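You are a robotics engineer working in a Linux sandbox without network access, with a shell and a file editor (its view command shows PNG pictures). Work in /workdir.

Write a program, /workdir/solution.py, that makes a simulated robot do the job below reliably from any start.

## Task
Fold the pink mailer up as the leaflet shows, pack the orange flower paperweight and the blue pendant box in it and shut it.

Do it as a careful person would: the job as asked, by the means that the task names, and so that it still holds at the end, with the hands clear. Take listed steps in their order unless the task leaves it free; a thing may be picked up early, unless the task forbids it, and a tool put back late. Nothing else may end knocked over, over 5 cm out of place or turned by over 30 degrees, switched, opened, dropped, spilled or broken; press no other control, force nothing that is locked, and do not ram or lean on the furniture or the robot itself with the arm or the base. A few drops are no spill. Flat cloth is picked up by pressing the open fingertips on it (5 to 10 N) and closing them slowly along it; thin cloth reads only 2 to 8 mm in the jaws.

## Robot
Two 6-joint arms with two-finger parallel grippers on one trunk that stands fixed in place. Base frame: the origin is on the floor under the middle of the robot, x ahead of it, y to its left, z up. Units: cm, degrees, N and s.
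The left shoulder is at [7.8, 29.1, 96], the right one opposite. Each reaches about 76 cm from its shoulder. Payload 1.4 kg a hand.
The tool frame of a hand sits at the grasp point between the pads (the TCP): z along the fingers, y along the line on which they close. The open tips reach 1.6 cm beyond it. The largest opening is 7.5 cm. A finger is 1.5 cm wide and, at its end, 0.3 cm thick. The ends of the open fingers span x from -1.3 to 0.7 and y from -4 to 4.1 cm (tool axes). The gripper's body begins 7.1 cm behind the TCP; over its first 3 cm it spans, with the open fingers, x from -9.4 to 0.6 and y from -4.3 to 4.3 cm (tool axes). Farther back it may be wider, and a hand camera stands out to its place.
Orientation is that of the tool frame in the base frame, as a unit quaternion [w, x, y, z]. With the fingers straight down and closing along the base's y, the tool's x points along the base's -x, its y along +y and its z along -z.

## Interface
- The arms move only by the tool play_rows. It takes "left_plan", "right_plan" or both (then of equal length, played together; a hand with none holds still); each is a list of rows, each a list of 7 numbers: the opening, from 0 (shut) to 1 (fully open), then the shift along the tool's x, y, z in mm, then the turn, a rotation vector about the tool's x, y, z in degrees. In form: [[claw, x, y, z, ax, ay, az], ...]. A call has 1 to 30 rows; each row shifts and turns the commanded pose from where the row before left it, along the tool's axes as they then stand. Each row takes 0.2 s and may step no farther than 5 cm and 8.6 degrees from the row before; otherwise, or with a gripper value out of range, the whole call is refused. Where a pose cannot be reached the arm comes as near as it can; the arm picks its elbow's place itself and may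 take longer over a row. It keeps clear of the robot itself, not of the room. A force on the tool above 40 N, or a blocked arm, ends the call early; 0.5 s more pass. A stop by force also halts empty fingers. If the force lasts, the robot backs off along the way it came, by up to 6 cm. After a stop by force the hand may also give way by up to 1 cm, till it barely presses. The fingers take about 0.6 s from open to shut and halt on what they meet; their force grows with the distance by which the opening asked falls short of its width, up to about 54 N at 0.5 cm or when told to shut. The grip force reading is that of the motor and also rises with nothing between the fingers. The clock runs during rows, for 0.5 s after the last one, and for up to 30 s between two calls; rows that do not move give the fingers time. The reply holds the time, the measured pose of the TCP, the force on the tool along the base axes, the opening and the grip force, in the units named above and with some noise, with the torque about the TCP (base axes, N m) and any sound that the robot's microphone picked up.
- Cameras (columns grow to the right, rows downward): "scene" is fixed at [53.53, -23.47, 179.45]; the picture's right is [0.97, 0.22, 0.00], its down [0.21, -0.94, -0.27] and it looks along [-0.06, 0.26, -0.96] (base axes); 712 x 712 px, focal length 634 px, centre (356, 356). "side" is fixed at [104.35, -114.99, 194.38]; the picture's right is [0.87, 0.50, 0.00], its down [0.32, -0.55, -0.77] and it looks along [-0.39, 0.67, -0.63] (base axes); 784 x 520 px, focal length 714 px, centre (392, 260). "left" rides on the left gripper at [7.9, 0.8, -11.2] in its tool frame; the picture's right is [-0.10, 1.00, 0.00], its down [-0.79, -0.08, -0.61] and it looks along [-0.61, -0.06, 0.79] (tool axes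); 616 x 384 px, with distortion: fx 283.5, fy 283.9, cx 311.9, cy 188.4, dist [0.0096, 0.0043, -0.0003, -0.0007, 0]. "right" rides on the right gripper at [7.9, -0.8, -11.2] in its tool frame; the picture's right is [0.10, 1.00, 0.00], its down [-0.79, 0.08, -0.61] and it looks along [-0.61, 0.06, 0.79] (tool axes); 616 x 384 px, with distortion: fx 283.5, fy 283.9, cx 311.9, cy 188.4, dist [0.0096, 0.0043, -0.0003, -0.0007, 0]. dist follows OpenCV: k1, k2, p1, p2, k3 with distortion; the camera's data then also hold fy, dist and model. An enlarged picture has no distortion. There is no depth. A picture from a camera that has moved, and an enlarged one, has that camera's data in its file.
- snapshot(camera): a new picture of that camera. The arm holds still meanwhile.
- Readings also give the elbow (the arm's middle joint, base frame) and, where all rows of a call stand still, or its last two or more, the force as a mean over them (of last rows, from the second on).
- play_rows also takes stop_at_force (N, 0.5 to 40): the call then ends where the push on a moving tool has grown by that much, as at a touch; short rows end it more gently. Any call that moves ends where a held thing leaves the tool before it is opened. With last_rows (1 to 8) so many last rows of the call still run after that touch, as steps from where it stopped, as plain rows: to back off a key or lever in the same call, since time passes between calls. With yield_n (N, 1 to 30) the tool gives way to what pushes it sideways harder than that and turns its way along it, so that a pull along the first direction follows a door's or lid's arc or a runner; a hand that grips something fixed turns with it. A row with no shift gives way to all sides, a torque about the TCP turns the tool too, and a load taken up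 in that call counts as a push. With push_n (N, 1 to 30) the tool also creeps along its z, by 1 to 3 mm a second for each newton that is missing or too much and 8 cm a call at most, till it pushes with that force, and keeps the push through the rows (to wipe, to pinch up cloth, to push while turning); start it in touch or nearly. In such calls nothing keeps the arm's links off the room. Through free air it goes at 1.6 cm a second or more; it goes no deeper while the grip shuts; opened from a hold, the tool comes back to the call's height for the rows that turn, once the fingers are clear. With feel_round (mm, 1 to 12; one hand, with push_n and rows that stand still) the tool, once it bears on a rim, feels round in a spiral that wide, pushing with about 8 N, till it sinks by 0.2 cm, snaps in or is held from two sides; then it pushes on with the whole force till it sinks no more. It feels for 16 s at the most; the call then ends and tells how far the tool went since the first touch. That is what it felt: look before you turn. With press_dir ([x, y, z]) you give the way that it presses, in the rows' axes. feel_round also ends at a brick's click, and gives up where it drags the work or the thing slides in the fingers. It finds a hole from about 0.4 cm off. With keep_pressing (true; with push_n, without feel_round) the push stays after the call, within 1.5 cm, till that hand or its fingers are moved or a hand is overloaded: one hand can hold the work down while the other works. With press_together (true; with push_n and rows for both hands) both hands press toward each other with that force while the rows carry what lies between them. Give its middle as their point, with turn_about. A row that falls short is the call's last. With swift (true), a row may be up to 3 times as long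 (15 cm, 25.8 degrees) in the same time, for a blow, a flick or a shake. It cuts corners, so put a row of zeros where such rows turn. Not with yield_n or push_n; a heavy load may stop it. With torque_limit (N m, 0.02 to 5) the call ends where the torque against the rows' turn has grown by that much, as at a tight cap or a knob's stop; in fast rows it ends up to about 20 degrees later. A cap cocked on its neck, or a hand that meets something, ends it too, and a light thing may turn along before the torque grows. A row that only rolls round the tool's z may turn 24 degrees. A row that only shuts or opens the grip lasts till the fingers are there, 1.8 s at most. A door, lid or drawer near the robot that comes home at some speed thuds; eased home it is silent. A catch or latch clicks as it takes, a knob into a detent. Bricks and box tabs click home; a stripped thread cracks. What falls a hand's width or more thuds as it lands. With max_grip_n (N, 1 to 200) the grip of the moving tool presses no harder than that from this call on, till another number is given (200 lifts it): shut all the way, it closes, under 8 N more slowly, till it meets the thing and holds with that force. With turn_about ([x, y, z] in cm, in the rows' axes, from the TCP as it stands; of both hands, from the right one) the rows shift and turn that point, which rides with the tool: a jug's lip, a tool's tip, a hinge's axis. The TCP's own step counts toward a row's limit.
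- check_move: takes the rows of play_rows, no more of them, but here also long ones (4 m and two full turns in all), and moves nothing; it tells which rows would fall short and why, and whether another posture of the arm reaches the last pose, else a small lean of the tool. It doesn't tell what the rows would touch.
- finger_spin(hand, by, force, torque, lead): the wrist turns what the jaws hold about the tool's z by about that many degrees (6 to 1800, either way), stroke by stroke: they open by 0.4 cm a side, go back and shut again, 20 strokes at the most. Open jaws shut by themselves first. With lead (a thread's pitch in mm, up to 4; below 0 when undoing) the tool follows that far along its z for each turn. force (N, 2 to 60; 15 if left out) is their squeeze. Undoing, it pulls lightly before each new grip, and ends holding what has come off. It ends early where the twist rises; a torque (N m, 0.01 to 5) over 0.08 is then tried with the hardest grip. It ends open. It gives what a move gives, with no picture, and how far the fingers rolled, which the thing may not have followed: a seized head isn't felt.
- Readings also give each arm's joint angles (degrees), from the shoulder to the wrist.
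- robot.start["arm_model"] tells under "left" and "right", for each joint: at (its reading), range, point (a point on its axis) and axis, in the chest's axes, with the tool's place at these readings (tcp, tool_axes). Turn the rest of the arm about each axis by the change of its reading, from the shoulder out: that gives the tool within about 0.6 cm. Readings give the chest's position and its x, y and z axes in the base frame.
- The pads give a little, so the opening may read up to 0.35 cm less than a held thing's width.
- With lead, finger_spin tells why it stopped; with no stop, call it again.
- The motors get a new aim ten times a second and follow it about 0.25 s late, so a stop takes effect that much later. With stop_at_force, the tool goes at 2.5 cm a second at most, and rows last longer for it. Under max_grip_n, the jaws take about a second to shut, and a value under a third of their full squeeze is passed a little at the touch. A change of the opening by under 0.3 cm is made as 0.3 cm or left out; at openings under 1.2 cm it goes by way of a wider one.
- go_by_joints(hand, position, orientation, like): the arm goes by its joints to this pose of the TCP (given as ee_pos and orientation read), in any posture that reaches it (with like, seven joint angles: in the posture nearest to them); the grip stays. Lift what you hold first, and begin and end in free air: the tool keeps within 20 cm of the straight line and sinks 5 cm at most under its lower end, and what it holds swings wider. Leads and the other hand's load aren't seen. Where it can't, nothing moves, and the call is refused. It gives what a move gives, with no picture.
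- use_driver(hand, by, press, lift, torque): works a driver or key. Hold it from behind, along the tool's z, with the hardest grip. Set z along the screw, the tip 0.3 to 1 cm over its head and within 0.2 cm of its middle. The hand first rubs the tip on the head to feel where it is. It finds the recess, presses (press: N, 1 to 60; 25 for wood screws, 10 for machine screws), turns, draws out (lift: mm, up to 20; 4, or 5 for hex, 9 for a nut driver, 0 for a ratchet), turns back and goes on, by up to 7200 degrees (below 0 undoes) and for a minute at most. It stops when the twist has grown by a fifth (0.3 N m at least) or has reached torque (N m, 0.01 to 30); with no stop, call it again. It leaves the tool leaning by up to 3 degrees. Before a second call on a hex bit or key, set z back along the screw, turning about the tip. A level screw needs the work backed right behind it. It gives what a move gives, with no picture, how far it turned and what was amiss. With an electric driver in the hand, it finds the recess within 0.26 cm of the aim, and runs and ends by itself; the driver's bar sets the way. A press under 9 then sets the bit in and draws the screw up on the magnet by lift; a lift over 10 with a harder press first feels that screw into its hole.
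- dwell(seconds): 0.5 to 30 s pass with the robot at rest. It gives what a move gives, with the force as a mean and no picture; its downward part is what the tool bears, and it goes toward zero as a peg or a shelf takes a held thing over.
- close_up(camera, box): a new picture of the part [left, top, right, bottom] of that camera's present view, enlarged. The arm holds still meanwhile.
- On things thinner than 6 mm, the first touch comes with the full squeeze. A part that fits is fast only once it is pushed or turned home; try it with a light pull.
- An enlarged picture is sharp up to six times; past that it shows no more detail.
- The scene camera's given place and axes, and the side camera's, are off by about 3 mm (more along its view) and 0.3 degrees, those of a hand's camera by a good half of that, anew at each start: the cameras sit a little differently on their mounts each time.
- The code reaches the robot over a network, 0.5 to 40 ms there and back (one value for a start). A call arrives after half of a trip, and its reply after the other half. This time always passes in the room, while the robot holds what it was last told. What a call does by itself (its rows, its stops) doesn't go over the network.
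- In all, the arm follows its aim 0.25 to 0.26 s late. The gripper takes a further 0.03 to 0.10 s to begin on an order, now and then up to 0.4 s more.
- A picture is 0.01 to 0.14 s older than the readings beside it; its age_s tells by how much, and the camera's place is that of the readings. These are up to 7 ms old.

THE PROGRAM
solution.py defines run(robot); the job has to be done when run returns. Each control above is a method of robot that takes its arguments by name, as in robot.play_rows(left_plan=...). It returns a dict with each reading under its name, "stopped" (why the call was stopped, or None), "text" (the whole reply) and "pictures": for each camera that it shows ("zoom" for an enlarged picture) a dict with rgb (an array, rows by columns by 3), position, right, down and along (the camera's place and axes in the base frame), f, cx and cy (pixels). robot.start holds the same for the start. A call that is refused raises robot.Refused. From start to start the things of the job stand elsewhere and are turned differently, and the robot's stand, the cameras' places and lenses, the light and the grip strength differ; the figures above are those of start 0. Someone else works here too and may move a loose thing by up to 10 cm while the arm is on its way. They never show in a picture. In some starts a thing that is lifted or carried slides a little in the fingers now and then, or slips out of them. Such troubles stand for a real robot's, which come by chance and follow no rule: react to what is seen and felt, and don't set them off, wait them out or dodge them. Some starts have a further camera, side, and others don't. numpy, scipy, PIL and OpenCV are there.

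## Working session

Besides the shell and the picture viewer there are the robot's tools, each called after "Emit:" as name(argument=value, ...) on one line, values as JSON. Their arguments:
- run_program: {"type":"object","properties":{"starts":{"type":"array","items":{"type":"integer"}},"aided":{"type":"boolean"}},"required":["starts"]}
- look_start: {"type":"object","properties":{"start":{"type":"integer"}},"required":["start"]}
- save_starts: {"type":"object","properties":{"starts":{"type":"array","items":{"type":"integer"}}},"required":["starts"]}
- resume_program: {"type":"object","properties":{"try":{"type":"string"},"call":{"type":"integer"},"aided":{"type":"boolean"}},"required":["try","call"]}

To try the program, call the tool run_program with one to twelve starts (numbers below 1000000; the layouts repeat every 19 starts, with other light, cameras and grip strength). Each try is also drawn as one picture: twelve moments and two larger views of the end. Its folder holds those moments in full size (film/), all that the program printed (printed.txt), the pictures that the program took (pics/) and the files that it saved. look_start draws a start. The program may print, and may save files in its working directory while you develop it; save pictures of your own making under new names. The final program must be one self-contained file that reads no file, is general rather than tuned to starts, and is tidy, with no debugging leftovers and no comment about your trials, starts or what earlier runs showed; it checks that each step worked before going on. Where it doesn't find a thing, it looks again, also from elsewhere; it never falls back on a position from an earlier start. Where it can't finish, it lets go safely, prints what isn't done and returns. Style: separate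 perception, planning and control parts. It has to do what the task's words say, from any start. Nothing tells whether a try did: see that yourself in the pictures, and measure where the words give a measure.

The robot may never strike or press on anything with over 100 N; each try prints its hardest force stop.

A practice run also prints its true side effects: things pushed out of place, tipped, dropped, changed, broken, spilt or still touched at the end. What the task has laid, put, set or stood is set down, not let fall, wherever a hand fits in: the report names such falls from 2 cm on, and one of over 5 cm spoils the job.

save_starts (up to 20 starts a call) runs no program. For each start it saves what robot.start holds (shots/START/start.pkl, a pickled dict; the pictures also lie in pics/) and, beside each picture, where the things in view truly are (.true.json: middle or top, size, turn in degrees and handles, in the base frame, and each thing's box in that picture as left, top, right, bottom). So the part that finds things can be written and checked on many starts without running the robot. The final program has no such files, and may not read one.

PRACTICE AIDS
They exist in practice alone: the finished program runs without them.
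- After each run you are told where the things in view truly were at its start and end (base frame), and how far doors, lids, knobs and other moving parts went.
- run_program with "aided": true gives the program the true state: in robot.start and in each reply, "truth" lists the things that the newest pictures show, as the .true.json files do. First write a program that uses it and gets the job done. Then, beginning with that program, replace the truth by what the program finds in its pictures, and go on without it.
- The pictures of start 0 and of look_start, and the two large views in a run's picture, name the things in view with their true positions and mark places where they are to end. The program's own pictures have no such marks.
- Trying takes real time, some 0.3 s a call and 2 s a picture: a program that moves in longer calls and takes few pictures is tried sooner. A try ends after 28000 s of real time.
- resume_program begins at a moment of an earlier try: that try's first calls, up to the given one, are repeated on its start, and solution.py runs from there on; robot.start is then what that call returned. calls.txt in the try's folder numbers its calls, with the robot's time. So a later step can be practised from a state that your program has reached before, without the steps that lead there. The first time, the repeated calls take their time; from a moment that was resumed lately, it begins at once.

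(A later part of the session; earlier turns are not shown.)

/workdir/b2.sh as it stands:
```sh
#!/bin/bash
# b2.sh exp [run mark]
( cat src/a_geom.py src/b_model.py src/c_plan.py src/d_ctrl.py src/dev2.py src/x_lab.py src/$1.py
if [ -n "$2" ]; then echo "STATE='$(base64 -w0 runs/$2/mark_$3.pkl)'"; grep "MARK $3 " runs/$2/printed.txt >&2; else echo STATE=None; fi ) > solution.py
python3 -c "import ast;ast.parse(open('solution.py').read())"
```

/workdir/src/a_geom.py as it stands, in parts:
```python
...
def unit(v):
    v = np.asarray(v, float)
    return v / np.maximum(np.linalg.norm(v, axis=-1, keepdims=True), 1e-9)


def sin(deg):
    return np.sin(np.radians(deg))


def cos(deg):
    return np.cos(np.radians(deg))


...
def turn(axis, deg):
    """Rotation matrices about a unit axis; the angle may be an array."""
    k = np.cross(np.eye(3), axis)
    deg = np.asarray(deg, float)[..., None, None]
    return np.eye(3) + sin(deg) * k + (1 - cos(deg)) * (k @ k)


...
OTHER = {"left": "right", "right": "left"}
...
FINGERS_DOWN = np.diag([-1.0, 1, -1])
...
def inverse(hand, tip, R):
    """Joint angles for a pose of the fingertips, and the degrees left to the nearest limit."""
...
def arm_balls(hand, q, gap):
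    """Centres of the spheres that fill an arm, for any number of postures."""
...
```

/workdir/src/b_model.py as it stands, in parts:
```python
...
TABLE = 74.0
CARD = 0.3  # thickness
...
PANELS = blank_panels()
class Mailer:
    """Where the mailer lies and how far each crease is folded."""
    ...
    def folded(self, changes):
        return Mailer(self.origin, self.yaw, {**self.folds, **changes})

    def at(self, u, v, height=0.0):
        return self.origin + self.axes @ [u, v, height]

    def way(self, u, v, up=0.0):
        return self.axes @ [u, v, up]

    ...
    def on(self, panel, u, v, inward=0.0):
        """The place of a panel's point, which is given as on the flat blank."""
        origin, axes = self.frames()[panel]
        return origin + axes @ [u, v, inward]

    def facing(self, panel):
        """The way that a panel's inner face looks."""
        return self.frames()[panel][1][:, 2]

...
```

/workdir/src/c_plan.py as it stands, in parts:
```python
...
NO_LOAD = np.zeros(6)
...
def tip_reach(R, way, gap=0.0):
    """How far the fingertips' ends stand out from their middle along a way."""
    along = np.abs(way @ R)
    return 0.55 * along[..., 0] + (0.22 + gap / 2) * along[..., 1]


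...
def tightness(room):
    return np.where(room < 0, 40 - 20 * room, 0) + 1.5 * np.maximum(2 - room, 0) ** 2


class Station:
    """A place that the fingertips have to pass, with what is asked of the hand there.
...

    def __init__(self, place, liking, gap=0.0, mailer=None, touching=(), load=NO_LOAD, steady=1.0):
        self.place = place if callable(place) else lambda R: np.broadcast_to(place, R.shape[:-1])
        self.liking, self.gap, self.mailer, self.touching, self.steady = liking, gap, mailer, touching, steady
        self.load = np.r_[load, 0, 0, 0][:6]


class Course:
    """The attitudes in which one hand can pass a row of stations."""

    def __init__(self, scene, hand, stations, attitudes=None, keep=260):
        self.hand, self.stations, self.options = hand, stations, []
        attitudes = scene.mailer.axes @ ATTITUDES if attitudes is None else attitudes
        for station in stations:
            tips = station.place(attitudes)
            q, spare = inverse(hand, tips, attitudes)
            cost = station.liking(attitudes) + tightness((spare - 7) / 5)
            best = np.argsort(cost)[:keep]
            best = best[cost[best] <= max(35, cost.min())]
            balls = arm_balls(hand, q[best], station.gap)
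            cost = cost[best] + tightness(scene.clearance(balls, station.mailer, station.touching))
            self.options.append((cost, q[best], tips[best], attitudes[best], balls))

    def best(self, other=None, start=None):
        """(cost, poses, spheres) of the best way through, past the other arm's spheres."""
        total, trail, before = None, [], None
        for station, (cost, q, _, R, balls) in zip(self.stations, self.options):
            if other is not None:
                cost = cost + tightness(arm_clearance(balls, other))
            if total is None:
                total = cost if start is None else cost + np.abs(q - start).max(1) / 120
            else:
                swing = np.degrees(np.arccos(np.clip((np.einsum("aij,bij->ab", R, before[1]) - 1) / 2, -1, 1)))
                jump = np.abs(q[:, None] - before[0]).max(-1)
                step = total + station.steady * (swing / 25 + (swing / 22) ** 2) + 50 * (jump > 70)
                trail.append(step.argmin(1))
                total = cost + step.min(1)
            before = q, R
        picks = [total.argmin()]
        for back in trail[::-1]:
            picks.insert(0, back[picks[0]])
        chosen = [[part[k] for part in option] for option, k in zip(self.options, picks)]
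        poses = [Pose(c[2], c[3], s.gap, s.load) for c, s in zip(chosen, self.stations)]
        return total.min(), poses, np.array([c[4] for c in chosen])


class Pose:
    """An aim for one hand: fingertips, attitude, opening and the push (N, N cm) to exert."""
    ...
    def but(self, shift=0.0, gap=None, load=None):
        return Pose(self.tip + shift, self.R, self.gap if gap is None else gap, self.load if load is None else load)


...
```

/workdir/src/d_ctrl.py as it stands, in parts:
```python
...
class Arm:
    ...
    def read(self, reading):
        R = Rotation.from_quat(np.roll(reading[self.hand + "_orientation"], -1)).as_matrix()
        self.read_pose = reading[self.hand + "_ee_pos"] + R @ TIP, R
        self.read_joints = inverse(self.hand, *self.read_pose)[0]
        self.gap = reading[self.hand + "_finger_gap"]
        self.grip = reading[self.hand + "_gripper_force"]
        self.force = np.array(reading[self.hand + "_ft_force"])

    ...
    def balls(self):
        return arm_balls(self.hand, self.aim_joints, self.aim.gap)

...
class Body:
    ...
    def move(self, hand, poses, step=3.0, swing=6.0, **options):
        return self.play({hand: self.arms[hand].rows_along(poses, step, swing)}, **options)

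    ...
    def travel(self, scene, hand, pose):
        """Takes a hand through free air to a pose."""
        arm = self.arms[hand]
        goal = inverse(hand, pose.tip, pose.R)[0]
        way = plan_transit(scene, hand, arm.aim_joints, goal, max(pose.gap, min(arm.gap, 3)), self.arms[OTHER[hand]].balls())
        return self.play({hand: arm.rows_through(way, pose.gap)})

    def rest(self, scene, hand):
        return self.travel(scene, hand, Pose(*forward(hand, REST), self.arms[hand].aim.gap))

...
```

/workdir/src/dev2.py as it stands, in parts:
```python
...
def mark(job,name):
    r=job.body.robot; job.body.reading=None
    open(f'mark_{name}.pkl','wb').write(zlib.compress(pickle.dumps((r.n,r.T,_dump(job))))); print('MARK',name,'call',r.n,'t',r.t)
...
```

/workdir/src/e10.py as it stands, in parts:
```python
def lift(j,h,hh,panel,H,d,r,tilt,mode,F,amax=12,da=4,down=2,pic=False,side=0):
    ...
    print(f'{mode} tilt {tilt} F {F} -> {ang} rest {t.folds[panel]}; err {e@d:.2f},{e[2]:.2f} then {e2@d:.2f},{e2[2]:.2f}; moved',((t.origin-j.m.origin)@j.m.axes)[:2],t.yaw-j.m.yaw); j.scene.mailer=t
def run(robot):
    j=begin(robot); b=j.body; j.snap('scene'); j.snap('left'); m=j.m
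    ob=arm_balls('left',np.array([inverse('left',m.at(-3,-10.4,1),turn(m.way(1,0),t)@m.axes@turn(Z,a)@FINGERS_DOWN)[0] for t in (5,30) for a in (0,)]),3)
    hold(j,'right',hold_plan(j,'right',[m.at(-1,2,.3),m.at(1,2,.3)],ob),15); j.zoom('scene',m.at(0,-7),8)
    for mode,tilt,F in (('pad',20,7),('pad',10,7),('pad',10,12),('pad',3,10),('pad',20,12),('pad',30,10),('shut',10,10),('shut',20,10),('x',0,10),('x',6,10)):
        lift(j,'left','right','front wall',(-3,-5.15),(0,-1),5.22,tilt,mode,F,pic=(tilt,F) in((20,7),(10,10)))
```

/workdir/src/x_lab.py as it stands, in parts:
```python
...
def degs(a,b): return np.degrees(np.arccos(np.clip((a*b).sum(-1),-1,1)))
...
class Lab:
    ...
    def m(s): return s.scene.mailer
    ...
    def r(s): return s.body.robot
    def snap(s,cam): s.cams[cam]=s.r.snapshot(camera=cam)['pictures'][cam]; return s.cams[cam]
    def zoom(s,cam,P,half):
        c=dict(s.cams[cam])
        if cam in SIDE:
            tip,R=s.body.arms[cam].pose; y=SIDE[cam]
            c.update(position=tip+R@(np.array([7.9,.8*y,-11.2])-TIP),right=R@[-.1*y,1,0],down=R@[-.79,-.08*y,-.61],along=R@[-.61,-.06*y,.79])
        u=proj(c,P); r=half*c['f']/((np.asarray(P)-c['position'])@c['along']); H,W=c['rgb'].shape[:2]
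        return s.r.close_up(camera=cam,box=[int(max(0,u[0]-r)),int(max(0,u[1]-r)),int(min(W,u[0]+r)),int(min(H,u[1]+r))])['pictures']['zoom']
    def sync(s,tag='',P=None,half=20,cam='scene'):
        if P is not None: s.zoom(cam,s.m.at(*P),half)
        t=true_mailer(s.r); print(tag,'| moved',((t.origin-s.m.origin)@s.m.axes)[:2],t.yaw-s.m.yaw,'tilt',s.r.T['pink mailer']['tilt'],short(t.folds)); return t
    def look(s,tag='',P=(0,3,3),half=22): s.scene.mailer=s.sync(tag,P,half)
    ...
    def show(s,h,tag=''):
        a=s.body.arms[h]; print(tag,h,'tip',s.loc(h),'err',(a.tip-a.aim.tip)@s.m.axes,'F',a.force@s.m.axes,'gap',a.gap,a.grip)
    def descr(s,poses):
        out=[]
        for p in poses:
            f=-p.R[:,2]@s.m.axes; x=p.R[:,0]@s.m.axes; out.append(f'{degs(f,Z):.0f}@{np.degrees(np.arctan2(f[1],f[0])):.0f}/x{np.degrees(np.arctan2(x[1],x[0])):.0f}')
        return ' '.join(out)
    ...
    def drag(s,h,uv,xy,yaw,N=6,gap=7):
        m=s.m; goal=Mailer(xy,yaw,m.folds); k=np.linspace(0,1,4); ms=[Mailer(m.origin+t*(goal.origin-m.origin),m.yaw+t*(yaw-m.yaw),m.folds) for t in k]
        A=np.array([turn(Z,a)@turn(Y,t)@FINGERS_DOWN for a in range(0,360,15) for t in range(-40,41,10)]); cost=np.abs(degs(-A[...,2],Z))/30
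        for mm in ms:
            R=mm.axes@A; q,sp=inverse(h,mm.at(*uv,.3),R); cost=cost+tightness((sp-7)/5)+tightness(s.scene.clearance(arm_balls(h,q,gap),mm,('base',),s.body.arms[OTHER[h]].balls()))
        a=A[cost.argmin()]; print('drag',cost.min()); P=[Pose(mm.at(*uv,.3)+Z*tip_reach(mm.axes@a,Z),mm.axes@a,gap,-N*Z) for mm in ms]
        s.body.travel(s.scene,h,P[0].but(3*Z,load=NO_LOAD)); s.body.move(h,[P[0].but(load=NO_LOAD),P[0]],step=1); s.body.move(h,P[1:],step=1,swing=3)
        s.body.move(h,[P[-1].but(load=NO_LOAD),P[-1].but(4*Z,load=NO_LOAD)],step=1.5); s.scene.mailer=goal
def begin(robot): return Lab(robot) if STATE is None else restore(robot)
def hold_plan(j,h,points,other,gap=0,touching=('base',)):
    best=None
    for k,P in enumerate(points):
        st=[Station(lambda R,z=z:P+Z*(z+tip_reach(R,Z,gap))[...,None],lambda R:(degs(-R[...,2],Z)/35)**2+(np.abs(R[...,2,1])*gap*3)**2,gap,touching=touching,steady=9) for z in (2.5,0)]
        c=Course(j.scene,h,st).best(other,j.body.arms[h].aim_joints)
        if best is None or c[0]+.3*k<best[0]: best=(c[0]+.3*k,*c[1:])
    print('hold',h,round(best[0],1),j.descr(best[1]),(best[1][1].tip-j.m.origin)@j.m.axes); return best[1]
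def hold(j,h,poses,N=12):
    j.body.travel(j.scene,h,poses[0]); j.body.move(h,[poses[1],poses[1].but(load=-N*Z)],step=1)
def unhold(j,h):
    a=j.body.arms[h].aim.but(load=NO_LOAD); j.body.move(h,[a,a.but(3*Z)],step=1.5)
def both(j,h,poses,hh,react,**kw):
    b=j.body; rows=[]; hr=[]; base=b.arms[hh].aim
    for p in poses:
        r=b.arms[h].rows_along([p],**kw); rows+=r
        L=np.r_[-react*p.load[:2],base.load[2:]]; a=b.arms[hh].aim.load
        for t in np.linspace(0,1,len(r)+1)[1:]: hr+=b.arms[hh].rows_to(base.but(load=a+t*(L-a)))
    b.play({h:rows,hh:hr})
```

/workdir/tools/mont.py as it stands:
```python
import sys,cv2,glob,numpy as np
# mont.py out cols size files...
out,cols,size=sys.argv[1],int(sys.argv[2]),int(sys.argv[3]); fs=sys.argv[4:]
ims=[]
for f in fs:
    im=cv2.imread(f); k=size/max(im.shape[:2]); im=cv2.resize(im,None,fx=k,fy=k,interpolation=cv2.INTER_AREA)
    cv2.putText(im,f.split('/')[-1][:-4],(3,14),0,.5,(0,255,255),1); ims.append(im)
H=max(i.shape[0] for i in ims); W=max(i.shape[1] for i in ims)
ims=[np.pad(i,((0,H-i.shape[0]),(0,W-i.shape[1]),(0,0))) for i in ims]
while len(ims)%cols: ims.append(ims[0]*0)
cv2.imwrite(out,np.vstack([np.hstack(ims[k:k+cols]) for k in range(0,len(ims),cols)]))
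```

Emit:
resume_program(try="017_start9", call=30, aided=true)

```text
start 9: the program ran to its end; ended at 129 s after 94 calls; force stops 0; side effects: pm box is still touched; pm box front is still touched; picture: runs/018_start9/film.png
truly, at the start (base frame, cm): pink mailer middle [41.8, 21.4, 74.1], turned -86.0 degrees; orange flower paperweight middle [52.8, -17.4, 76.2], turned -56.0 degrees; pink mailer inside top [42.2, 21.4, 74.3], turned -86.0 degrees; blue pendant box middle [61.5, -11.5, 76.1], turned -51.0 degrees; pink mailer front wall middle [34.1, 20.8, 74.1], turned to 0.0 degrees (shut 90.0, open 0.0); pink mailer left front ear middle [33.4, 31.5, 74.1], turned to -0.0 degrees (shut 90.0, open 0.0); pink mailer right front ear middle [35.0, 10.1, 74.1], turned to -0.0 degrees (shut 90.0, open 0.0); pink mailer left outer wall middle [41.0, 32.8, 74.1], turned to -0.0 degrees (shut 90.0, open 0.0); pink mailer right outer wall middle [42.7, 9.9, 74.1], turned to -0.0 degrees (shut 90.0, open 0.0); pink mailer left wall top middle [40.8, 35.8, 74.1], turned to -0.0 degrees (shut 90.0, open 0.0); pink mailer back wall middle [49.6, 21.9, 74.1], turned to -0.0 degrees (shut 90.0, open 0.0); pink mailer left inner wall middle [40.6, 38.7, 74.1], turned to -0.0 degrees (shut 90.0, open 0.0); pink mailer right wall top middle [42.9, 6.9, 74.1], turned to -0.0 degrees (shut 90.0, open 0.0); pink mailer left back ear middle [48.7, 32.6, 74.1], turned to 0.0 degrees (shut 90.0, open 0.0); pink mailer right back ear middle [50.3, 11.2, 74.1], turned to 0.0 degrees (shut 90.0, open 0.0); pink mailer right inner wall middle [43.1, 4.0, 74.1], turned to -0.0 degrees (shut 90.0, open 0.0)
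truly, at the end (base frame, cm): pink mailer middle [41.8, 15.7, 74.2], turned -92.0 degrees; orange flower paperweight middle [52.8, -17.4, 76.2], turned -56.0 degrees; pink mailer inside top [42.2, 15.7, 74.3], turned -92.0 degrees; blue pendant box middle [61.5, -11.5, 76.1], turned -51.0 degrees; pink mailer front wall middle [34.0, 15.9, 74.2], turned to 0.6 degrees (shut 90.0, open 0.0); pink mailer left front ear middle [34.5, 26.7, 74.2], turned to 0.0 degrees (shut 90.0, open 0.0); pink mailer right front ear middle [33.7, 5.2, 74.2], turned to 0.0 degrees (shut 90.0, open 0.0); pink mailer right outer wall middle [41.4, 4.2, 74.2], turned to 0.2 degrees (shut 90.0, open 0.0); pink mailer back wall middle [49.6, 15.4, 74.2], turned to -0.0 degrees (shut 90.0, open 0.0); pink mailer right wall top middle [41.3, 1.2, 74.2], turned to 0.0 degrees (shut 90.0, open 0.0); pink mailer left outer wall middle [42.2, 27.2, 74.2], turned to 0.1 degrees (shut 90.0, open 0.0); pink mailer right back ear middle [49.1, 4.7, 74.2], turned to 0.0 degrees (shut 90.0, open 0.0); pink mailer right inner wall middle [41.2, -1.7, 74.2], turned to -0.0 degrees (shut 90.0, open 0.0); pink mailer left wall top middle [42.3, 30.1, 74.2], turned to -0.0 degrees (shut 90.0, open 0.0); pink mailer left back ear middle [49.8, 26.1, 74.2], turned to 0.0 degrees (shut 90.0, open 0.0); pink mailer left inner wall middle [42.4, 33.0, 74.2], turned to -0.0 degrees (shut 90.0, open 0.0)
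truly, parts that move: pink mailer front wall turns from 90 (shut) to 0 (open) degrees: 0 at the start, 0 to 10.5 on the way, 0.6 at the end; pink mailer left front ear turns from 90 (shut) to 0 (open) degrees: -0 at the start, -0 to -0 on the way, 0 at the end; pink mailer right front ear turns from 90 (shut) to 0 (open) degrees: -0 at the start, -0 to -0 on the way, 0 at the end; pink mailer left outer wall turns from 90 (shut) to 0 (open) degrees: -0 at the start, -0 to 0.1 on the way, 0.1 at the end; pink mailer right outer wall turns from 90 (shut) to 0 (open) degrees: -0 at the start, -0 to 0.2 on the way, 0.2 at the end; pink mailer left wall top turns from 90 (shut) to 0 (open) degrees: -0 at the start, -0 to -0 on the way, -0 at the end; pink mailer back wall turns from 90 (shut) to 0 (open) degrees: -0 at the start, -0 to -0 on the way, -0 at the end; pink mailer left inner wall turns from 90 (shut) to 0 (open) degrees: -0 at the start, -0 to -0 on the way, -0 at the end
0.30,0.23 then -2.56,0.20; moved [0.35 0.57] -3.0
pad tilt 20 F 12 -> 0.0 rest 0.0; err -0.44,0.29 then -6.61,3.91; moved [0.21 0.19] -1.0
pad tilt 30 F 10 -> 0.8 rest 0.8; err -0.35,0.18 then -4.12,2.81; moved [0.1 0.2] -1.0
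shut tilt 10 F 10 -> 0.9 rest 0.9; err -0.45,0.23 then -6.67,2.92; moved [0.1 0.2] -1.0
shut tilt 20 F 10 -> 0.6 rest 0.6; err -0.54,0.15 then -5.54,3.04; moved [0.1 0.2] -1.0
TEXT 111 ['left hand out of reach, approached as far as the arm can: row 10 (row 10: joint 6 at its end (1 is at the shoulder); short by 0.1 cm and 7.0 degrees)']
TEXT 112 ['left hand out of reach, approached as far as the arm can: row 1 (row 1: joint 6 at its end (1 is at the shoulder); short by 1.3 cm and 7.0 degrees)']
TEXT 113 ['left hand out of reach, approached as far as the arm can: row 1 (row 1: joint 6 at its end (1 is at the shoulder); short by 1.0 cm and 4.0 degrees)']
TEXT 114 ['left hand out of reach, approached as far as the arm can: row 1 (row 1: joint 6 at its end (1 is at the shoulder); short by 1.4 cm and 6.0 degrees)']
TEXT 115 ['left hand out of reach, approached as far as the arm can: row 1 (row 1: joint 6 at its end (1 is at the shoulder); short by 1.5 cm and 6.0 degrees)']
TEXT 116 ['left hand out of reach, approached as far as the arm can: row 1 (row 1: joint 6 at its end (1 is at the shoulder); short by 0.6 cm and 6.0 degrees)']
x tilt 0 F 10 -> 0.6 rest 0.6; err 0.00,0.00 then 0.00,0.00; moved [0. 0.] 0.0
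TEXT 118 ['left hand out of reach, approached as far as the arm can: row 1 (row 1: joint 6 at its end (1 is at the shoulder); short by 0.2 cm and 7.0 degrees)']
TEXT 119 ['left hand out of reach, approached as far as the arm can: row 1 (row 1: joint 6 at its end (1 is at the shoulder); short by 0.1 cm and 6.0 degrees)']
TEXT 120 ['left hand out of reach, approached as far as the arm can: row 1 (row 1: joint 6 at its end (1 is at the shoulder); short by 1.2 cm and 4.0 degrees)']
TEXT 121 ['left hand out of reach, approached as far as the arm can: row 1 (row 1: joint 6 at its end (1 is at the shoulder); short by 0.9 cm and 6.0 degrees)']
TEXT 122 ['left hand out of reach, approached as far as the arm can: row 1 (row 1: joint 6 at its end (1 is at the shoulder); short by 0.9 cm and 6.0 degrees)']
TEXT 123 ['left hand out of reach, approached as far as the arm can: row 1 (row 1: joint 6 at its end (1 is at the shoulder); short by 0.1 cm and 6.0 degrees)']
x tilt 6 F 10 -> 0.6 rest 0.6; err 0.00,0.00 then 0.00,0.00; moved [-0.69 -0.22] 0.0
```

```bash
cd /workdir && grep -v TEXT runs/018_start9/printed.txt | cut -c1-200; ls runs/018_start9/pics | grep png | head -12
```

```text
hold right 6.4 48@-0/x-69 48@-0/x-69 [1.   2.   0.65]
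pad tilt 20 F 7 -> 10.5 rest 0.7; err -0.01,-0.30 then -0.01,-0.25; moved [-0.01 -0.1 ] 0.0
pad tilt 10 F 7 -> 6.2 rest 0.7; err -0.09,-0.06 then -0.05,-0.46; moved [0. 0.] 0.0
pad tilt 10 F 12 -> 6.3 rest 0.6; err -0.32,-0.00 then -0.55,-0.37; moved [0.27 0.47] -3.0
pad tilt 3 F 10 -> 0.0 rest 0.0; err -0.30,0.23 then -2.56,0.20; moved [0.35 0.57] -3.0
pad tilt 20 F 12 -> 0.0 rest 0.0; err -0.44,0.29 then -6.61,3.91; moved [0.21 0.19] -1.0
pad tilt 30 F 10 -> 0.8 rest 0.8; err -0.35,0.18 then -4.12,2.81; moved [0.1 0.2] -1.0
shut tilt 10 F 10 -> 0.9 rest 0.9; err -0.45,0.23 then -6.67,2.92; moved [0.1 0.2] -1.0
shut tilt 20 F 10 -> 0.6 rest 0.6; err -0.54,0.15 then -5.54,3.04; moved [0.1 0.2] -1.0
x tilt 0 F 10 -> 0.6 rest 0.6; err 0.00,0.00 then 0.00,0.00; moved [0. 0.] 0.0
x tilt 6 F 10 -> 0.6 rest 0.6; err 0.00,0.00 then 0.00,0.00; moved [-0.69 -0.22] 0.0
038_zoom.png
039_scene.png
040_left.png
044_zoom.png
052_zoom.png
054_zoom.png
056_zoom.png
067_zoom.png
077_zoom.png
088_zoom.png
098_zoom.png
108_zoom.png
```

```bash
cd /workdir && python3 - <<'E'
s=open('src/e10.py').read()
i=s.index('def run')
s=s[:i]+'''def run(robot):
    j=begin(robot); b=j.body; j.snap('scene'); j.snap('left'); m=j.m
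    for N,xy,yaw in ((4,(40,12),-82),(9,(40,16),-82),(15,(40,12),-82),(9,(40,12),-70),(9,(40,12),-82)):
        j.drag('left',(0,0),xy,yaw,N); j.look(f'drag {N}',(0,-7,0),8); j.show('left')
    b.rest(j.scene,'left'); m=j.m
    ob=arm_balls('left',np.array([inverse('left',m.at(-3,-10.4,1),turn(m.way(1,0),t)@m.axes@turn(Z,a)@FINGERS_DOWN)[0] for t in (5,30) for a in (90,)]),3)
    hold(j,'right',hold_plan(j,'right',[m.at(-2,2,.3),m.at(0,2,.3)],ob),18); j.zoom('scene',m.at(0,-7),8)
    for mode,tilt,F,down in (('pad',20,7,5),('pad',20,5,5),('pad',10,7,5),('pad',30,7,5),('pad',20,7,8),('pad',20,9,6),('pad',20,3,4),('shut',10,7,5),('shut',20,7,5),('pad',3,7,5)):
        lift(j,'left','right','front wall',(-3,-5.15),(0,-1),5.22,tilt,mode,F,down=down,pic=(tilt,F,down)==(20,7,5),amax=16)
'''
open('src/e10.py','w').write(s)
E
./b2.sh e10 017_start9 cal
```

```text
MARK cal call 30 t 0
```

Emit:
resume_program(try="017_start9", call=30, aided=true)

```text
start 9: the program ran to its end; ended at 173 s after 125 calls; force stops 0; side effects: pm box is still touched; picture: runs/019_start9/film.png
truly, at the start (base frame, cm): pink mailer middle [41.8, 21.4, 74.1], turned -86.0 degrees; orange flower paperweight middle [52.8, -17.4, 76.2], turned -56.0 degrees; pink mailer inside top [42.2, 21.4, 74.3], turned -86.0 degrees; blue pendant box middle [61.5, -11.5, 76.1], turned -51.0 degrees; pink mailer front wall middle [34.1, 20.8, 74.1], turned to 0.0 degrees (shut 90.0, open 0.0); pink mailer left front ear middle [33.4, 31.5, 74.1], turned to -0.0 degrees (shut 90.0, open 0.0); pink mailer right front ear middle [35.0, 10.1, 74.1], turned to -0.0 degrees (shut 90.0, open 0.0); pink mailer left outer wall middle [41.0, 32.8, 74.1], turned to -0.0 degrees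 (shut 90.0, open 0.0); pink mailer right outer wall middle [42.7, 9.9, 74.1], turned to -0.0 degrees (shut 90.0, open 0.0); pink mailer left wall top middle [40.8, 35.8, 74.1], turned to -0.0 degrees (shut 90.0, open 0.0); pink mailer back wall middle [49.6, 21.9, 74.1], turned to -0.0 degrees (shut 90.0, open 0.0); pink mailer left inner wall middle [40.6, 38.7, 74.1], turned to -0.0 degrees (shut 90.0, open 0.0); pink mailer right wall top middle [42.9, 6.9, 74.1], turned to -0.0 degrees (shut 90.0, open 0.0); pink mailer left back ear middle [48.7, 32.6, 74.1], turned to 0.0 degrees (shut 90.0, open 0.0); pink mailer right back ear middle [50.3, 11.2, 74.1], turned to 0.0 degrees (shut 90.0, open 0.0); pink mailer right inner wall middle [43.1, 4.0, 74.1], turned to -0.0 degrees (shut 90.0, open 0.0)
truly, at the end (base frame, cm): pink mailer middle [40.1, 13.2, 74.1], turned -80.0 degrees; orange flower paperweight middle [52.8, -17.4, 76.2], turned -56.0 degrees; pink mailer inside top [40.5, 13.2, 74.3], turned -80.0 degrees; blue pendant box middle [61.5, -11.5, 76.1], turned -51.0 degrees; pink mailer front wall middle [32.5, 11.9, 74.2], turned to 1.2 degrees (shut 90.0, open 0.0); pink mailer back wall middle [47.8, 14.5, 74.2], turned to 0.1 degrees (shut 90.0, open 0.0); pink mailer left front ear middle [30.8, 22.5, 74.2], turned to 0.0 degrees (shut 90.0, open 0.0); pink mailer right outer wall middle [42.0, 1.8, 74.2], turned to 0.1 degrees (shut 90.0, open 0.0); pink mailer right back ear middle [49.5, 3.9, 74.2], turned to 0.0 degrees (shut 90.0, open 0.0); pink mailer left outer wall middle [38.2, 24.5, 74.2], turned to 0.0 degrees (shut 90.0, open 0.0); pink mailer right wall top middle [42.5, -1.1, 74.2], turned to -0.0 degrees (shut 90.0, open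 0.0); pink mailer left back ear middle [45.9, 25.0, 74.2], turned to 0.0 degrees (shut 90.0, open 0.0); pink mailer lid middle [55.4, 15.8, 74.2], turned to -0.0 degrees (shut 90.0, open 0.0); pink mailer left wall top middle [37.7, 27.5, 74.2], turned to -0.0 degrees (shut 90.0, open 0.0); pink mailer right inner wall middle [43.0, -4.0, 74.2], turned to -0.0 degrees (shut 90.0, open 0.0); pink mailer right lid wing middle [57.0, 6.3, 74.2], turned to 0.0 degrees (shut 90.0, open 0.0)
truly, parts that move: pink mailer front wall turns from 90 (shut) to 0 (open) degrees: 0 at the start, 0 to 14.5 on the way, 1.2 at the end; pink mailer left front ear turns from 90 (shut) to 0 (open) degrees: -0 at the start, -0 to -0 on the way, 0 at the end; pink mailer right front ear turns from 90 (shut) to 0 (open) degrees: -0 at the start, -0 to -0 on the way, 0 at the end; pink mailer left outer wall turns from 90 (shut) to 0 (open) degrees: -0 at the start, -0 to -0 on the way, 0 at the end; pink mailer right outer wall turns from 90 (shut) to 0 (open) degrees: -0 at the start, -0 to 0.1 on the way, 0.1 at the end; pink mailer left wall top turns from 90 (shut) to 0 (open) degrees: -0 at the start, -0 to -0 on the way, -0 at the end; pink mailer back wall turns from 90 (shut) to 0 (open) degrees: -0 at the start, -0 to 0.1 on the way, 0.1 at the end; pink mailer left inner wall turns from 90 (shut) to 0 (open) degrees: -0 at the start, -0 to -0 on the way, -0 at the end
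drag 0.0
drag 4 | moved [-1.92  0.67] 1.0 tilt 0 
 left tip [ 1.72 -0.23  4.12] err [-0.19  0.47 -0.18] F [-0.06 -0.4  -2.8 ] gap 6.94 0.0
drag 0.0
drag 9 | moved [1.82 0.05] 1.0 tilt 0 
 left tip [-1.67  0.09  4.33] err [0.15 0.1  0.03] F [ 0.57 -0.9  -2.5 ] gap 6.94 0.1
drag 0.0
drag 15 | moved [-1.74  0.55] 1.0 tilt 0 
 left tip [ 1.63 -0.16  4.12] err [-0.1   0.41 -0.18] F [-1.41 -0.59 -3.5 ] gap 6.94 0.1
drag 0.0
drag 9 | moved [-1.19  0.54] -10.0 tilt 0 
 left tip [ 1.14 -0.18  4.27] err [-0.12  0.15 -0.03] F [-0.06 -0.9  -3.3 ] gap 6.94 0.1
drag 0.0
drag 9 | moved [-1.17  0.27] 2.0 tilt 0 
 left tip [1.11 0.28 4.12] err [-0.06  0.59 -0.18] F [-0.92  0.57 -3.2 ] gap 6.94 0.0
hold right 5.7 48@-0/x-90 48@-0/x-90 [0.   2.   0.46]
pad tilt 20 F 7 -> 10.8 rest 0.5; err -0.01,-0.53 then 0.02,-0.67; moved [0. 0.] 0.0
pad tilt 20 F 5 -> 11.1 rest 0.3; err 0.04,-0.64 then 0.08,-0.66; moved [0. 0.] 0.0
pad tilt 10 F 7 -> 6.5 rest 0.8; err -0.02,-0.22 then 0.06,-0.90; moved [0. 0.] 0.0
pad tilt 30 F 7 -> 10.4 rest 0.8; err 0.09,-0.73 then 0.12,-0.64; moved [0. 0.] 0.0
pad tilt 20 F 7 -> 10.7 rest 0.6; err 0.01,-0.57 then 0.01,-0.69; moved [0. 0.] 0.0
pad tilt 20 F 9 -> 10.4 rest 1.1; err -0.08,-0.58 then -0.03,-0.72; moved [0. 0.] 0.0
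pad tilt 20 F 3 -> 9.6 rest 0.1; err 0.13,-0.57 then 0.21,-0.65; moved [0. 0.] 0.0
shut tilt 10 F 7 -> 12.2 rest 1.0; err 0.02,-0.56 then 0.06,-0.71; moved [0. 0.] 0.0
shut tilt 20 F 7 -> 14.5 rest 0.2; err -0.01,-0.54 then -0.01,-0.57; moved [0. 0.] 0.0
pad tilt 3 F 7 -> 1.2 rest 1.2; err -0.02,0.12 then -3.40,0.53; moved [0. 0.] 0.0
```

```bash
cd /workdir && cut -c1-200 runs/019_start9/printed.txt | head -24; ls runs/019_start9/pics | grep png | tr '\n' ' '
```

```text
drag 0.0
drag 4 | moved [-1.92  0.67] 1.0 tilt 0 
 left tip [ 1.72 -0.23  4.12] err [-0.19  0.47 -0.18] F [-0.06 -0.4  -2.8 ] gap 6.94 0.0
drag 0.0
drag 9 | moved [1.82 0.05] 1.0 tilt 0 
 left tip [-1.67  0.09  4.33] err [0.15 0.1  0.03] F [ 0.57 -0.9  -2.5 ] gap 6.94 0.1
drag 0.0
drag 15 | moved [-1.74  0.55] 1.0 tilt 0 
 left tip [ 1.63 -0.16  4.12] err [-0.1   0.41 -0.18] F [-1.41 -0.59 -3.5 ] gap 6.94 0.1
drag 0.0
drag 9 | moved [-1.19  0.54] -10.0 tilt 0 
 left tip [ 1.14 -0.18  4.27] err [-0.12  0.15 -0.03] F [-0.06 -0.9  -3.3 ] gap 6.94 0.1
drag 0.0
drag 9 | moved [-1.17  0.27] 2.0 tilt 0 
 left tip [1.11 0.28 4.12] err [-0.06  0.59 -0.18] F [-0.92  0.57 -3.2 ] gap 6.94 0.0
hold right 5.7 48@-0/x-90 48@-0/x-90 [0.   2.   0.46]
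pad tilt 20 F 7 -> 10.8 rest 0.5; err -0.01,-0.53 then 0.02,-0.67; moved [0. 0.] 0.0
pad tilt 20 F 5 -> 11.1 rest 0.3; err 0.04,-0.64 then 0.08,-0.66; moved [0. 0.] 0.0
pad tilt 10 F 7 -> 6.5 rest 0.8; err -0.02,-0.22 then 0.06,-0.90; moved [0. 0.] 0.0
pad tilt 30 F 7 -> 10.4 rest 0.8; err 0.09,-0.73 then 0.12,-0.64; moved [0. 0.] 0.0
pad tilt 20 F 7 -> 10.7 rest 0.6; err 0.01,-0.57 then 0.01,-0.69; moved [0. 0.] 0.0
pad tilt 20 F 9 -> 10.4 rest 1.1; err -0.08,-0.58 then -0.03,-0.72; moved [0. 0.] 0.0
pad tilt 20 F 3 -> 9.6 rest 0.1; err 0.13,-0.57 then 0.21,-0.65; moved [0. 0.] 0.0
shut tilt 10 F 7 -> 12.2 rest 1.0; err 0.02,-0.56 then 0.06,-0.71; moved [0. 0.] 0.0
039_zoom.png 040_scene.png 041_left.png 047_zoom.png 053_zoom.png 059_zoom.png 065_zoom.png 071_zoom.png 076_zoom.png 085_zoom.png 087_zoom.png 089_zoom.png 100_zoom.png 110_zoom.png 120_zoom.png 131_zoom.png 141_zoom.png 151_zoom.png 161_zoom.png 168_zoom.png 171_zoom.png 173_zoom.png 183_zoom.png 
```

```bash
cd /workdir
python3 - <<'E'
s=open('src/c_plan.py').read()
s=s.replace("load=NO_LOAD, steady=1.0):","load=NO_LOAD, steady=1.0, turned=np.eye(3)):")
s=s.replace("        self.load = np.r_[load, 0, 0, 0][:6]\n\n\nclass Course","        self.load, self.turned = np.r_[load, 0, 0, 0][:6], turned\n\n\nclass Course")
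s=s.replace("""            tips = station.place(attitudes)
            q, spare = inverse(hand, tips, attitudes)
            cost = station.liking(attitudes) + tightness((spare - 7) / 5)""","""            R = station.turned @ attitudes
            tips = station.place(R)
            q, spare = inverse(hand, tips, R)
            cost = station.liking(R) + tightness((spare - 7) / 5)""")
s=s.replace("Pose(c[2], c[3], s.gap, s.load)","Pose(c[2], s.turned @ c[3], s.gap, s.load)")
s=s.replace("keep=260","keep=420")
open('src/c_plan.py','w').write(s)
E
cat >> src/x_lab.py <<'E'
ANY=lambda R:np.zeros(len(R))
def upright(width=35): return lambda R:(degs(-R[...,2],Z)/width)**2
def over(x,lim,width): return (np.maximum(x-lim,0)/width)**2
def elev(R,way): return np.degrees(np.arcsin(np.clip(-R[...,2]@way,-1,1)))
def lift_liking(d):
    def f(R):
        lead=sum(L*np.abs(R[:,2,k])*((R[:,:,k]@d)*R[:,2,k]<0) for k,L in((0,1.2),(1,.5)))
        return over(lead,.17,.04)+over(-elev(R,d),-14,5)+upright(45)(R)+(R[:,:,0]@d/.5)**2
    return f
def face_liking(n,least=12):
    return lambda R:over(-elev(R,n),-least,10)+upright(50)(R)
def on_face(P,n,off=0): return lambda R:P+n*(CARD/2+off+tip_reach(R,n))[...,None]
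def lift_stations(m,panel,u,v,top=55):
    _,crease,way,_=PANELS[panel]; d=m.axes@way; E=m.on(panel,u,v); lk=lift_liking(d); T=(panel,)
    low=lambda x,z:lambda R:(E+d*x)*[1,1,0]+d*tip_reach(R,d)[:,None]+Z*(TABLE+z+tip_reach(R,Z))[:,None]
    return [Station(low(.8,2.2),lk,touching=T),Station(low(0,0),lk,touching=T,steady=30)]
def sweep_stations(m,panel,u,v,angles,**kw):
    out=[]
    for a in angles:
        mm=m.folded({panel:a}); n=-mm.facing(panel); lk=face_liking(n) if a>=100 else (lambda d:lambda R:over(-elev(R,d),-14,7)+upright(50)(R))(m.axes@PANELS[panel][2])
        out.append(Station(on_face(mm.on(panel,u,v),n),lk,mailer=mm.folded({panel:a+25}) if a<100 else mm,touching=(panel,),**kw))
    return out
def pair(j,h,stations,points,states,gap=0,attitudes=None,hold_on=('base',)):
    b=j.body; hh=OTHER[h]; work=Course(j.scene,h,stations,attitudes); _,_,free=work.best(); best=None
    for k,P in enumerate(points):
        lk=lambda R:upright(38)(R)+(np.abs(R[...,2,1])*gap*3)**2
        st=[Station(on_face(P+2.5*Z,Z),lk,gap,touching=hold_on)]+[Station(on_face(P,Z),lambda R:lk(R)*.3,gap,mailer=mm,touching=hold_on,steady=30) for mm in states]
        holder=Course(j.scene,hh,st); c,hp,hb=holder.best(free[::max(1,len(free)//4)],b.arms[hh].aim_joints)
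        c2,wp,wb=work.best(hb[1],b.arms[h].aim_joints); c,hp,hb=holder.best(wb,b.arms[hh].aim_joints)
        if best is None or c+c2+.5*k<best[0]: best=(c+c2+.5*k,c,c2,hp,wp)
    print('pair',h,np.round(best[:3],1),'hold',(best[3][1].tip-j.m.origin)@j.m.axes,j.descr(best[3][:1]),'work',j.descr(best[4])); return best[3],best[4]
def do_lift(j,h,hover,low,panel,r,top=55,F=6,da=5):
    b=j.body; hh=OTHER[h]; d=j.m.axes@PANELS[panel][2]; arm=b.arms[h]
    b.travel(j.scene,h,hover); b.move(h,[low.but(.6*d+.3*Z),low.but(.5*d,load=-5*Z),low.but(load=-5*Z)],step=.5); both(j,h,[low.but(load=-F*d-5*Z)]*2,hh,1)
    e=arm.tip-low.tip; print('  touch err',round(e@d,2),round(e[2],2)); low=low.but(Z*(e[2]+.1)+d*np.clip(e@d,-.5,.5))
    arc=lambda a,F:low.but(r*((cos(a)-1)*d+sin(a)*Z),load=-F*(d*cos(a)+Z*sin(a))+min(a/15,1)*(Z*cos(a)-d*sin(a))*1.5*(F>0))
    both(j,h,[arc(a,F) for a in np.arange(da,top+1,da)],hh,1); e=arm.tip-arm.aim.tip; print('  lifted',j.r.T[panel]['now'],'err',round(e@d,2),round(e[2],2))
    both(j,h,[arc(top*.7,F*.6),arc(top*.45,0),arc(top*.45,0).but(1.3*d)],hh,1,step=1); return low
def release(j,h,up=3): unhold(j,h)
def grip_attitudes(n,spread=60,slack=(0,)):
    a=unit(np.cross(n,Z)); dn=np.cross(a,n); dn=dn*-np.sign(dn[2]); out=[]
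    for e in slack:
        for phi in range(-spread,spread+1,10):
            z=dn*cos(phi)+a*sin(phi)
            for y in(n,-n): out.append(turn(a,e)@np.c_[np.cross(y,z),y,z])
    return np.array(out)
def shift_by_wall(j,h,xy,yaw):
    b=j.body; m=j.m; p='front wall'; ms=[Mailer(m.origin+t*(np.r_[xy,TABLE]-m.origin),m.yaw+t*(yaw-m.yaw),m.folds) for t in np.linspace(0,1,4)]; best=None
    for u in(-3,3):
        g=lambda mm:mm.on(p,u,-8.3); T=(p,)
        st=[Station(g(m)+4.5*Z,upright(),3,touching=T),Station(g(m),ANY,3,touching=T,steady=30)]+[Station(g(mm),ANY,.3,mm,T,steady=30,turned=turn(Z,mm.yaw-m.yaw)) for mm in ms[1:]]
        c=Course(j.scene,h,st,grip_attitudes(m.facing(p))).best(b.arms[OTHER[h]].balls(),b.arms[h].aim_joints); best=c if best is None or c[0]<best[0] else best
    P=best[1]; print('shift',round(best[0],1),j.descr(P)); b.travel(j.scene,h,P[0]); b.move(h,[P[1]]); b.move(h,[P[1].but(gap=0)]*3,max_grip_n=20); j.show(h,'grip')
    b.move(h,[q.but(gap=0) for q in P[2:]],step=2,swing=5); b.move(h,[P[-1].but(gap=3)]*3+[P[-1].but(4.5*Z,gap=3)]); j.scene.mailer=ms[-1]
E
cat > src/e11.py <<'E'
def run(robot):
    j=begin(robot); b=j.body; j.snap('scene'); j.snap('left'); m=j.m; p='front wall'; h='left'; u=-4
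    st=lift_stations(m,p,u,-10.37)+sweep_stations(m,p,u,-9.3,(15,45,75,105,135,163))
    hp,wp=pair(j,h,st,[m.on('base',uu,3) for uu in(0,2,4)],[m,m.folded({p:163})])
    hold(j,'right',hp,18); j.zoom('scene',m.at(0,-7),8); low=do_lift(j,h,wp[0],wp[1],p,5.22); j.sync('after lift')
    b.move(h,[wp[2].but(m.way(0,-2.2,-.3))]); b.move(h,wp[2:6],step=1.2); j.sync('105'); b.move(h,wp[6:],step=1); j.show(h); j.sync('163')
    b.move(h,[wp[-1].but(load=-5*Z)]*2); j.show(h); j.sync('163 pressed')
    b.move(h,wp[-1:3:-1],step=1.5); j.sync('rest'); b.move(h,[wp[4].but(4*Z)]); unhold(j,'right'); j.look('F'); b.rest(j.scene,'right'); j.look('F')
    shift_by_wall(j,'left',(40,13),-60); j.look('shifted'); b.rest(j.scene,'left'); j.look('F'); mark(j,'F')
E
./b2.sh e11 017_start9 cal
```

```text
MARK cal call 30 t 0
```

Emit:
resume_program(try="017_start9", call=30, aided=true)

```text
start 9: the program crashed; ended at 81 s after 21 calls; force stops 0; side effects: none; picture: runs/020_start9/film.png
truly, at the start (base frame, cm): pink mailer middle [41.8, 21.4, 74.1], turned -86.0 degrees; orange flower paperweight middle [52.8, -17.4, 76.2], turned -56.0 degrees; pink mailer inside top [42.2, 21.4, 74.3], turned -86.0 degrees; blue pendant box middle [61.5, -11.5, 76.1], turned -51.0 degrees; pink mailer front wall middle [34.1, 20.8, 74.1], turned to 0.0 degrees (shut 90.0, open 0.0); pink mailer left front ear middle [33.4, 31.5, 74.1], turned to -0.0 degrees (shut 90.0, open 0.0); pink mailer right front ear middle [35.0, 10.1, 74.1], turned to -0.0 degrees (shut 90.0, open 0.0); pink mailer left outer wall middle [41.0, 32.8, 74.1], turned to -0.0 degrees (shut 90.0, open 0.0); pink mailer right outer wall middle [42.7, 9.9, 74.1], turned to -0.0 degrees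 (shut 90.0, open 0.0); pink mailer left wall top middle [40.8, 35.8, 74.1], turned to -0.0 degrees (shut 90.0, open 0.0); pink mailer back wall middle [49.6, 21.9, 74.1], turned to -0.0 degrees (shut 90.0, open 0.0); pink mailer left inner wall middle [40.6, 38.7, 74.1], turned to -0.0 degrees (shut 90.0, open 0.0); pink mailer right wall top middle [42.9, 6.9, 74.1], turned to -0.0 degrees (shut 90.0, open 0.0); pink mailer left back ear middle [48.7, 32.6, 74.1], turned to 0.0 degrees (shut 90.0, open 0.0); pink mailer right back ear middle [50.3, 11.2, 74.1], turned to 0.0 degrees (shut 90.0, open 0.0); pink mailer right inner wall middle [43.1, 4.0, 74.1], turned to -0.0 degrees (shut 90.0, open 0.0)
truly, at the end (base frame, cm): pink mailer middle [40.4, 16.1, 74.2], turned -83.0 degrees; orange flower paperweight middle [52.8, -17.4, 76.2], turned -56.0 degrees; pink mailer inside top [40.8, 16.2, 74.3], turned -83.0 degrees; blue pendant box middle [61.5, -11.5, 76.1], turned -51.0 degrees; pink mailer right lid wing middle [56.9, 8.4, 74.2], turned to 0.0 degrees (shut 90.0, open 0.0); pink mailer right back ear middle [49.3, 6.4, 74.2], turned to 0.0 degrees (shut 90.0, open 0.0); purple gift board middle [57.7, -14.0, 74.5], turned -56.0 degrees; pink mailer right inner wall middle [42.5, -1.1, 74.2], turned to -0.0 degrees (shut 90.0, open 0.0); pink mailer right wall top middle [42.1, 1.7, 74.2], turned to -0.0 degrees (shut 90.0, open 0.0); pink mailer right outer wall middle [41.8, 4.7, 74.2], turned to 0.0 degrees (shut 90.0, open 0.0); pink mailer lid middle [55.7, 18.0, 74.2], turned to -0.0 degrees (shut 90.0, open 0.0); pink mailer back wall middle [48.1, 17.1, 74.2], turned to 0.0 degrees (shut 90.0, open 0.0); pink mailer tuck flap middle [62.9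, 18.8, 74.2], turned to 0.0 degrees (shut 90.0, open 0.0); pink mailer right front ear middle [34.1, 4.6, 74.2], turned to 0.0 degrees (shut 90.0, open 0.0); pink mailer left lid wing middle [54.6, 27.5, 74.2], turned to 0.0 degrees (shut 90.0, open 0.0); pink mailer front wall middle [32.7, 15.2, 74.2], turned to 0.0 degrees (shut 90.0, open 0.0)
truly, parts that move: pink mailer front wall turns from 90 (shut) to 0 (open) degrees: 0 at the start, 0 to 0.1 on the way, 0 at the end; pink mailer left front ear turns from 90 (shut) to 0 (open) degrees: -0 at the start, -0 to -0 on the way, 0 at the end; pink mailer right front ear turns from 90 (shut) to 0 (open) degrees: -0 at the start, -0 to -0 on the way, 0 at the end; pink mailer left outer wall turns from 90 (shut) to 0 (open) degrees: -0 at the start, -0 to -0 on the way, 0 at the end; pink mailer right outer wall turns from 90 (shut) to 0 (open) degrees: -0 at the start, -0 to -0 on the way, 0 at the end; pink mailer left wall top turns from 90 (shut) to 0 (open) degrees: -0 at the start, -0 to -0 on the way, -0 at the end; pink mailer back wall turns from 90 (shut) to 0 (open) degrees: -0 at the start, -0 to -0 on the way, 0 at the end; pink mailer left inner wall turns from 90 (shut) to 0 (open) degrees: -0 at the start, -0 to -0 on the way, -0 at the end
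pair left [6.3 3.8 1.5] hold [4.   3.   0.55] 48@-13/x-94 work 16@-120/x179 16@-120/x179 16@-120/x179 16@-120/x179 16@-120/x179 16@-120/x179 16@-120/x179 16@-120/x179
  touch err -0.09 -0.21
  lifted 0.0 err -2.28 0.74
after lift | moved [-0.09  0.11] -1.0 tilt 0 
105 | moved [-0.07  0.21] -1.0 tilt 0 
 left tip [-4.21 -1.51  1.57] err [-0.21 -0.26 -0.02] F [-0.88 -5.53  2.1 ] gap 0.0 38.5
163 | moved [-0.07  0.21] -1.0 tilt 0 
 left tip [-4.13 -1.9   0.93] err [-0.13 -0.65 -0.66] F [-1.34 -3.04  1.4 ] gap 0.0 39.1
163 pressed | moved [-0.07  0.21] -1.0 tilt 0 
rest | moved [-0.07  0.21] -1.0 tilt 0 
F | moved [-0.07  0.21] -1.0 tilt 0 
F | moved [0. 0.] 0.0 tilt 0 
shift 10670.6 90@0/x0 90@0/x0 90@0/x0 90@0/x0 90@0/x0
TEXT 51 ['left hand out of reach, approached as far as the arm can: row 13 (row 13: joint 4 at its end (1 is at the shoulder); short by 1.2 cm and 8.0 degrees)']
Traceback (most recent call last):
  File "solution.py", line 777, in run
    shift_by_wall(j,'left',(40,13),-60); j.look('shifted'); b.rest(j.scene,'left'); j.look('F'); mark(j,'F')
    ~~~~~~~~~~~~~^^^^^^^^^^^^^^^^^^^^^^
  File "solution.py", line 767, in shift_by_wall
    P=best[1]; print('shift',round(best[0],1),j.descr(P)); b.travel(j.scene,h,P[0]); b.move(h,[P[1]]); b.move(h,[P[1].but(gap=0)]*3,max_grip_n=20); j.show(h,'grip')
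                                                                                     ~~~~~~^^^^^^^^^^
  File "solution.py", line 544, in move
    return self.play({hand: self.arms[hand].rows_along(poses, step, swing)}, **options)
                            ~~~~~~~~~~~~~~~~~~~~~~~~~~^^^^^^^^^^^^^^^^^^^^
  File "solution.py", line 490, in rows_along
    twist = rot_log(a.R.T @ pose.R)
  File "solution.py", line 41, in rot_log
    return np.degrees(Rotation.from_matrix(R).as_rotvec())
                      ~~~~~~~~~~~~~~~~~~~~^^^
  File "scipy/spatial/transform/_rotation.pyx", line 1143, in scipy.spatial.transform._rotation.Rotation.from_matrix
ValueError: Non-positive determinant (left-handed or null coordinate frame) in rotation matrix 0: [[ 0.   -0.89  0.  ]
 [ 0.    0.41  0.  ]
 [ 0.    0.18  0.  ]].
```

```bash
cd /workdir && python3 tools/mont.py pics/m.png 3 500 runs/019_start9/pics/085_zoom.png runs/019_start9/pics/087_zoom.png runs/019_start9/pics/089_zoom.png
```

```text
(no output)
```

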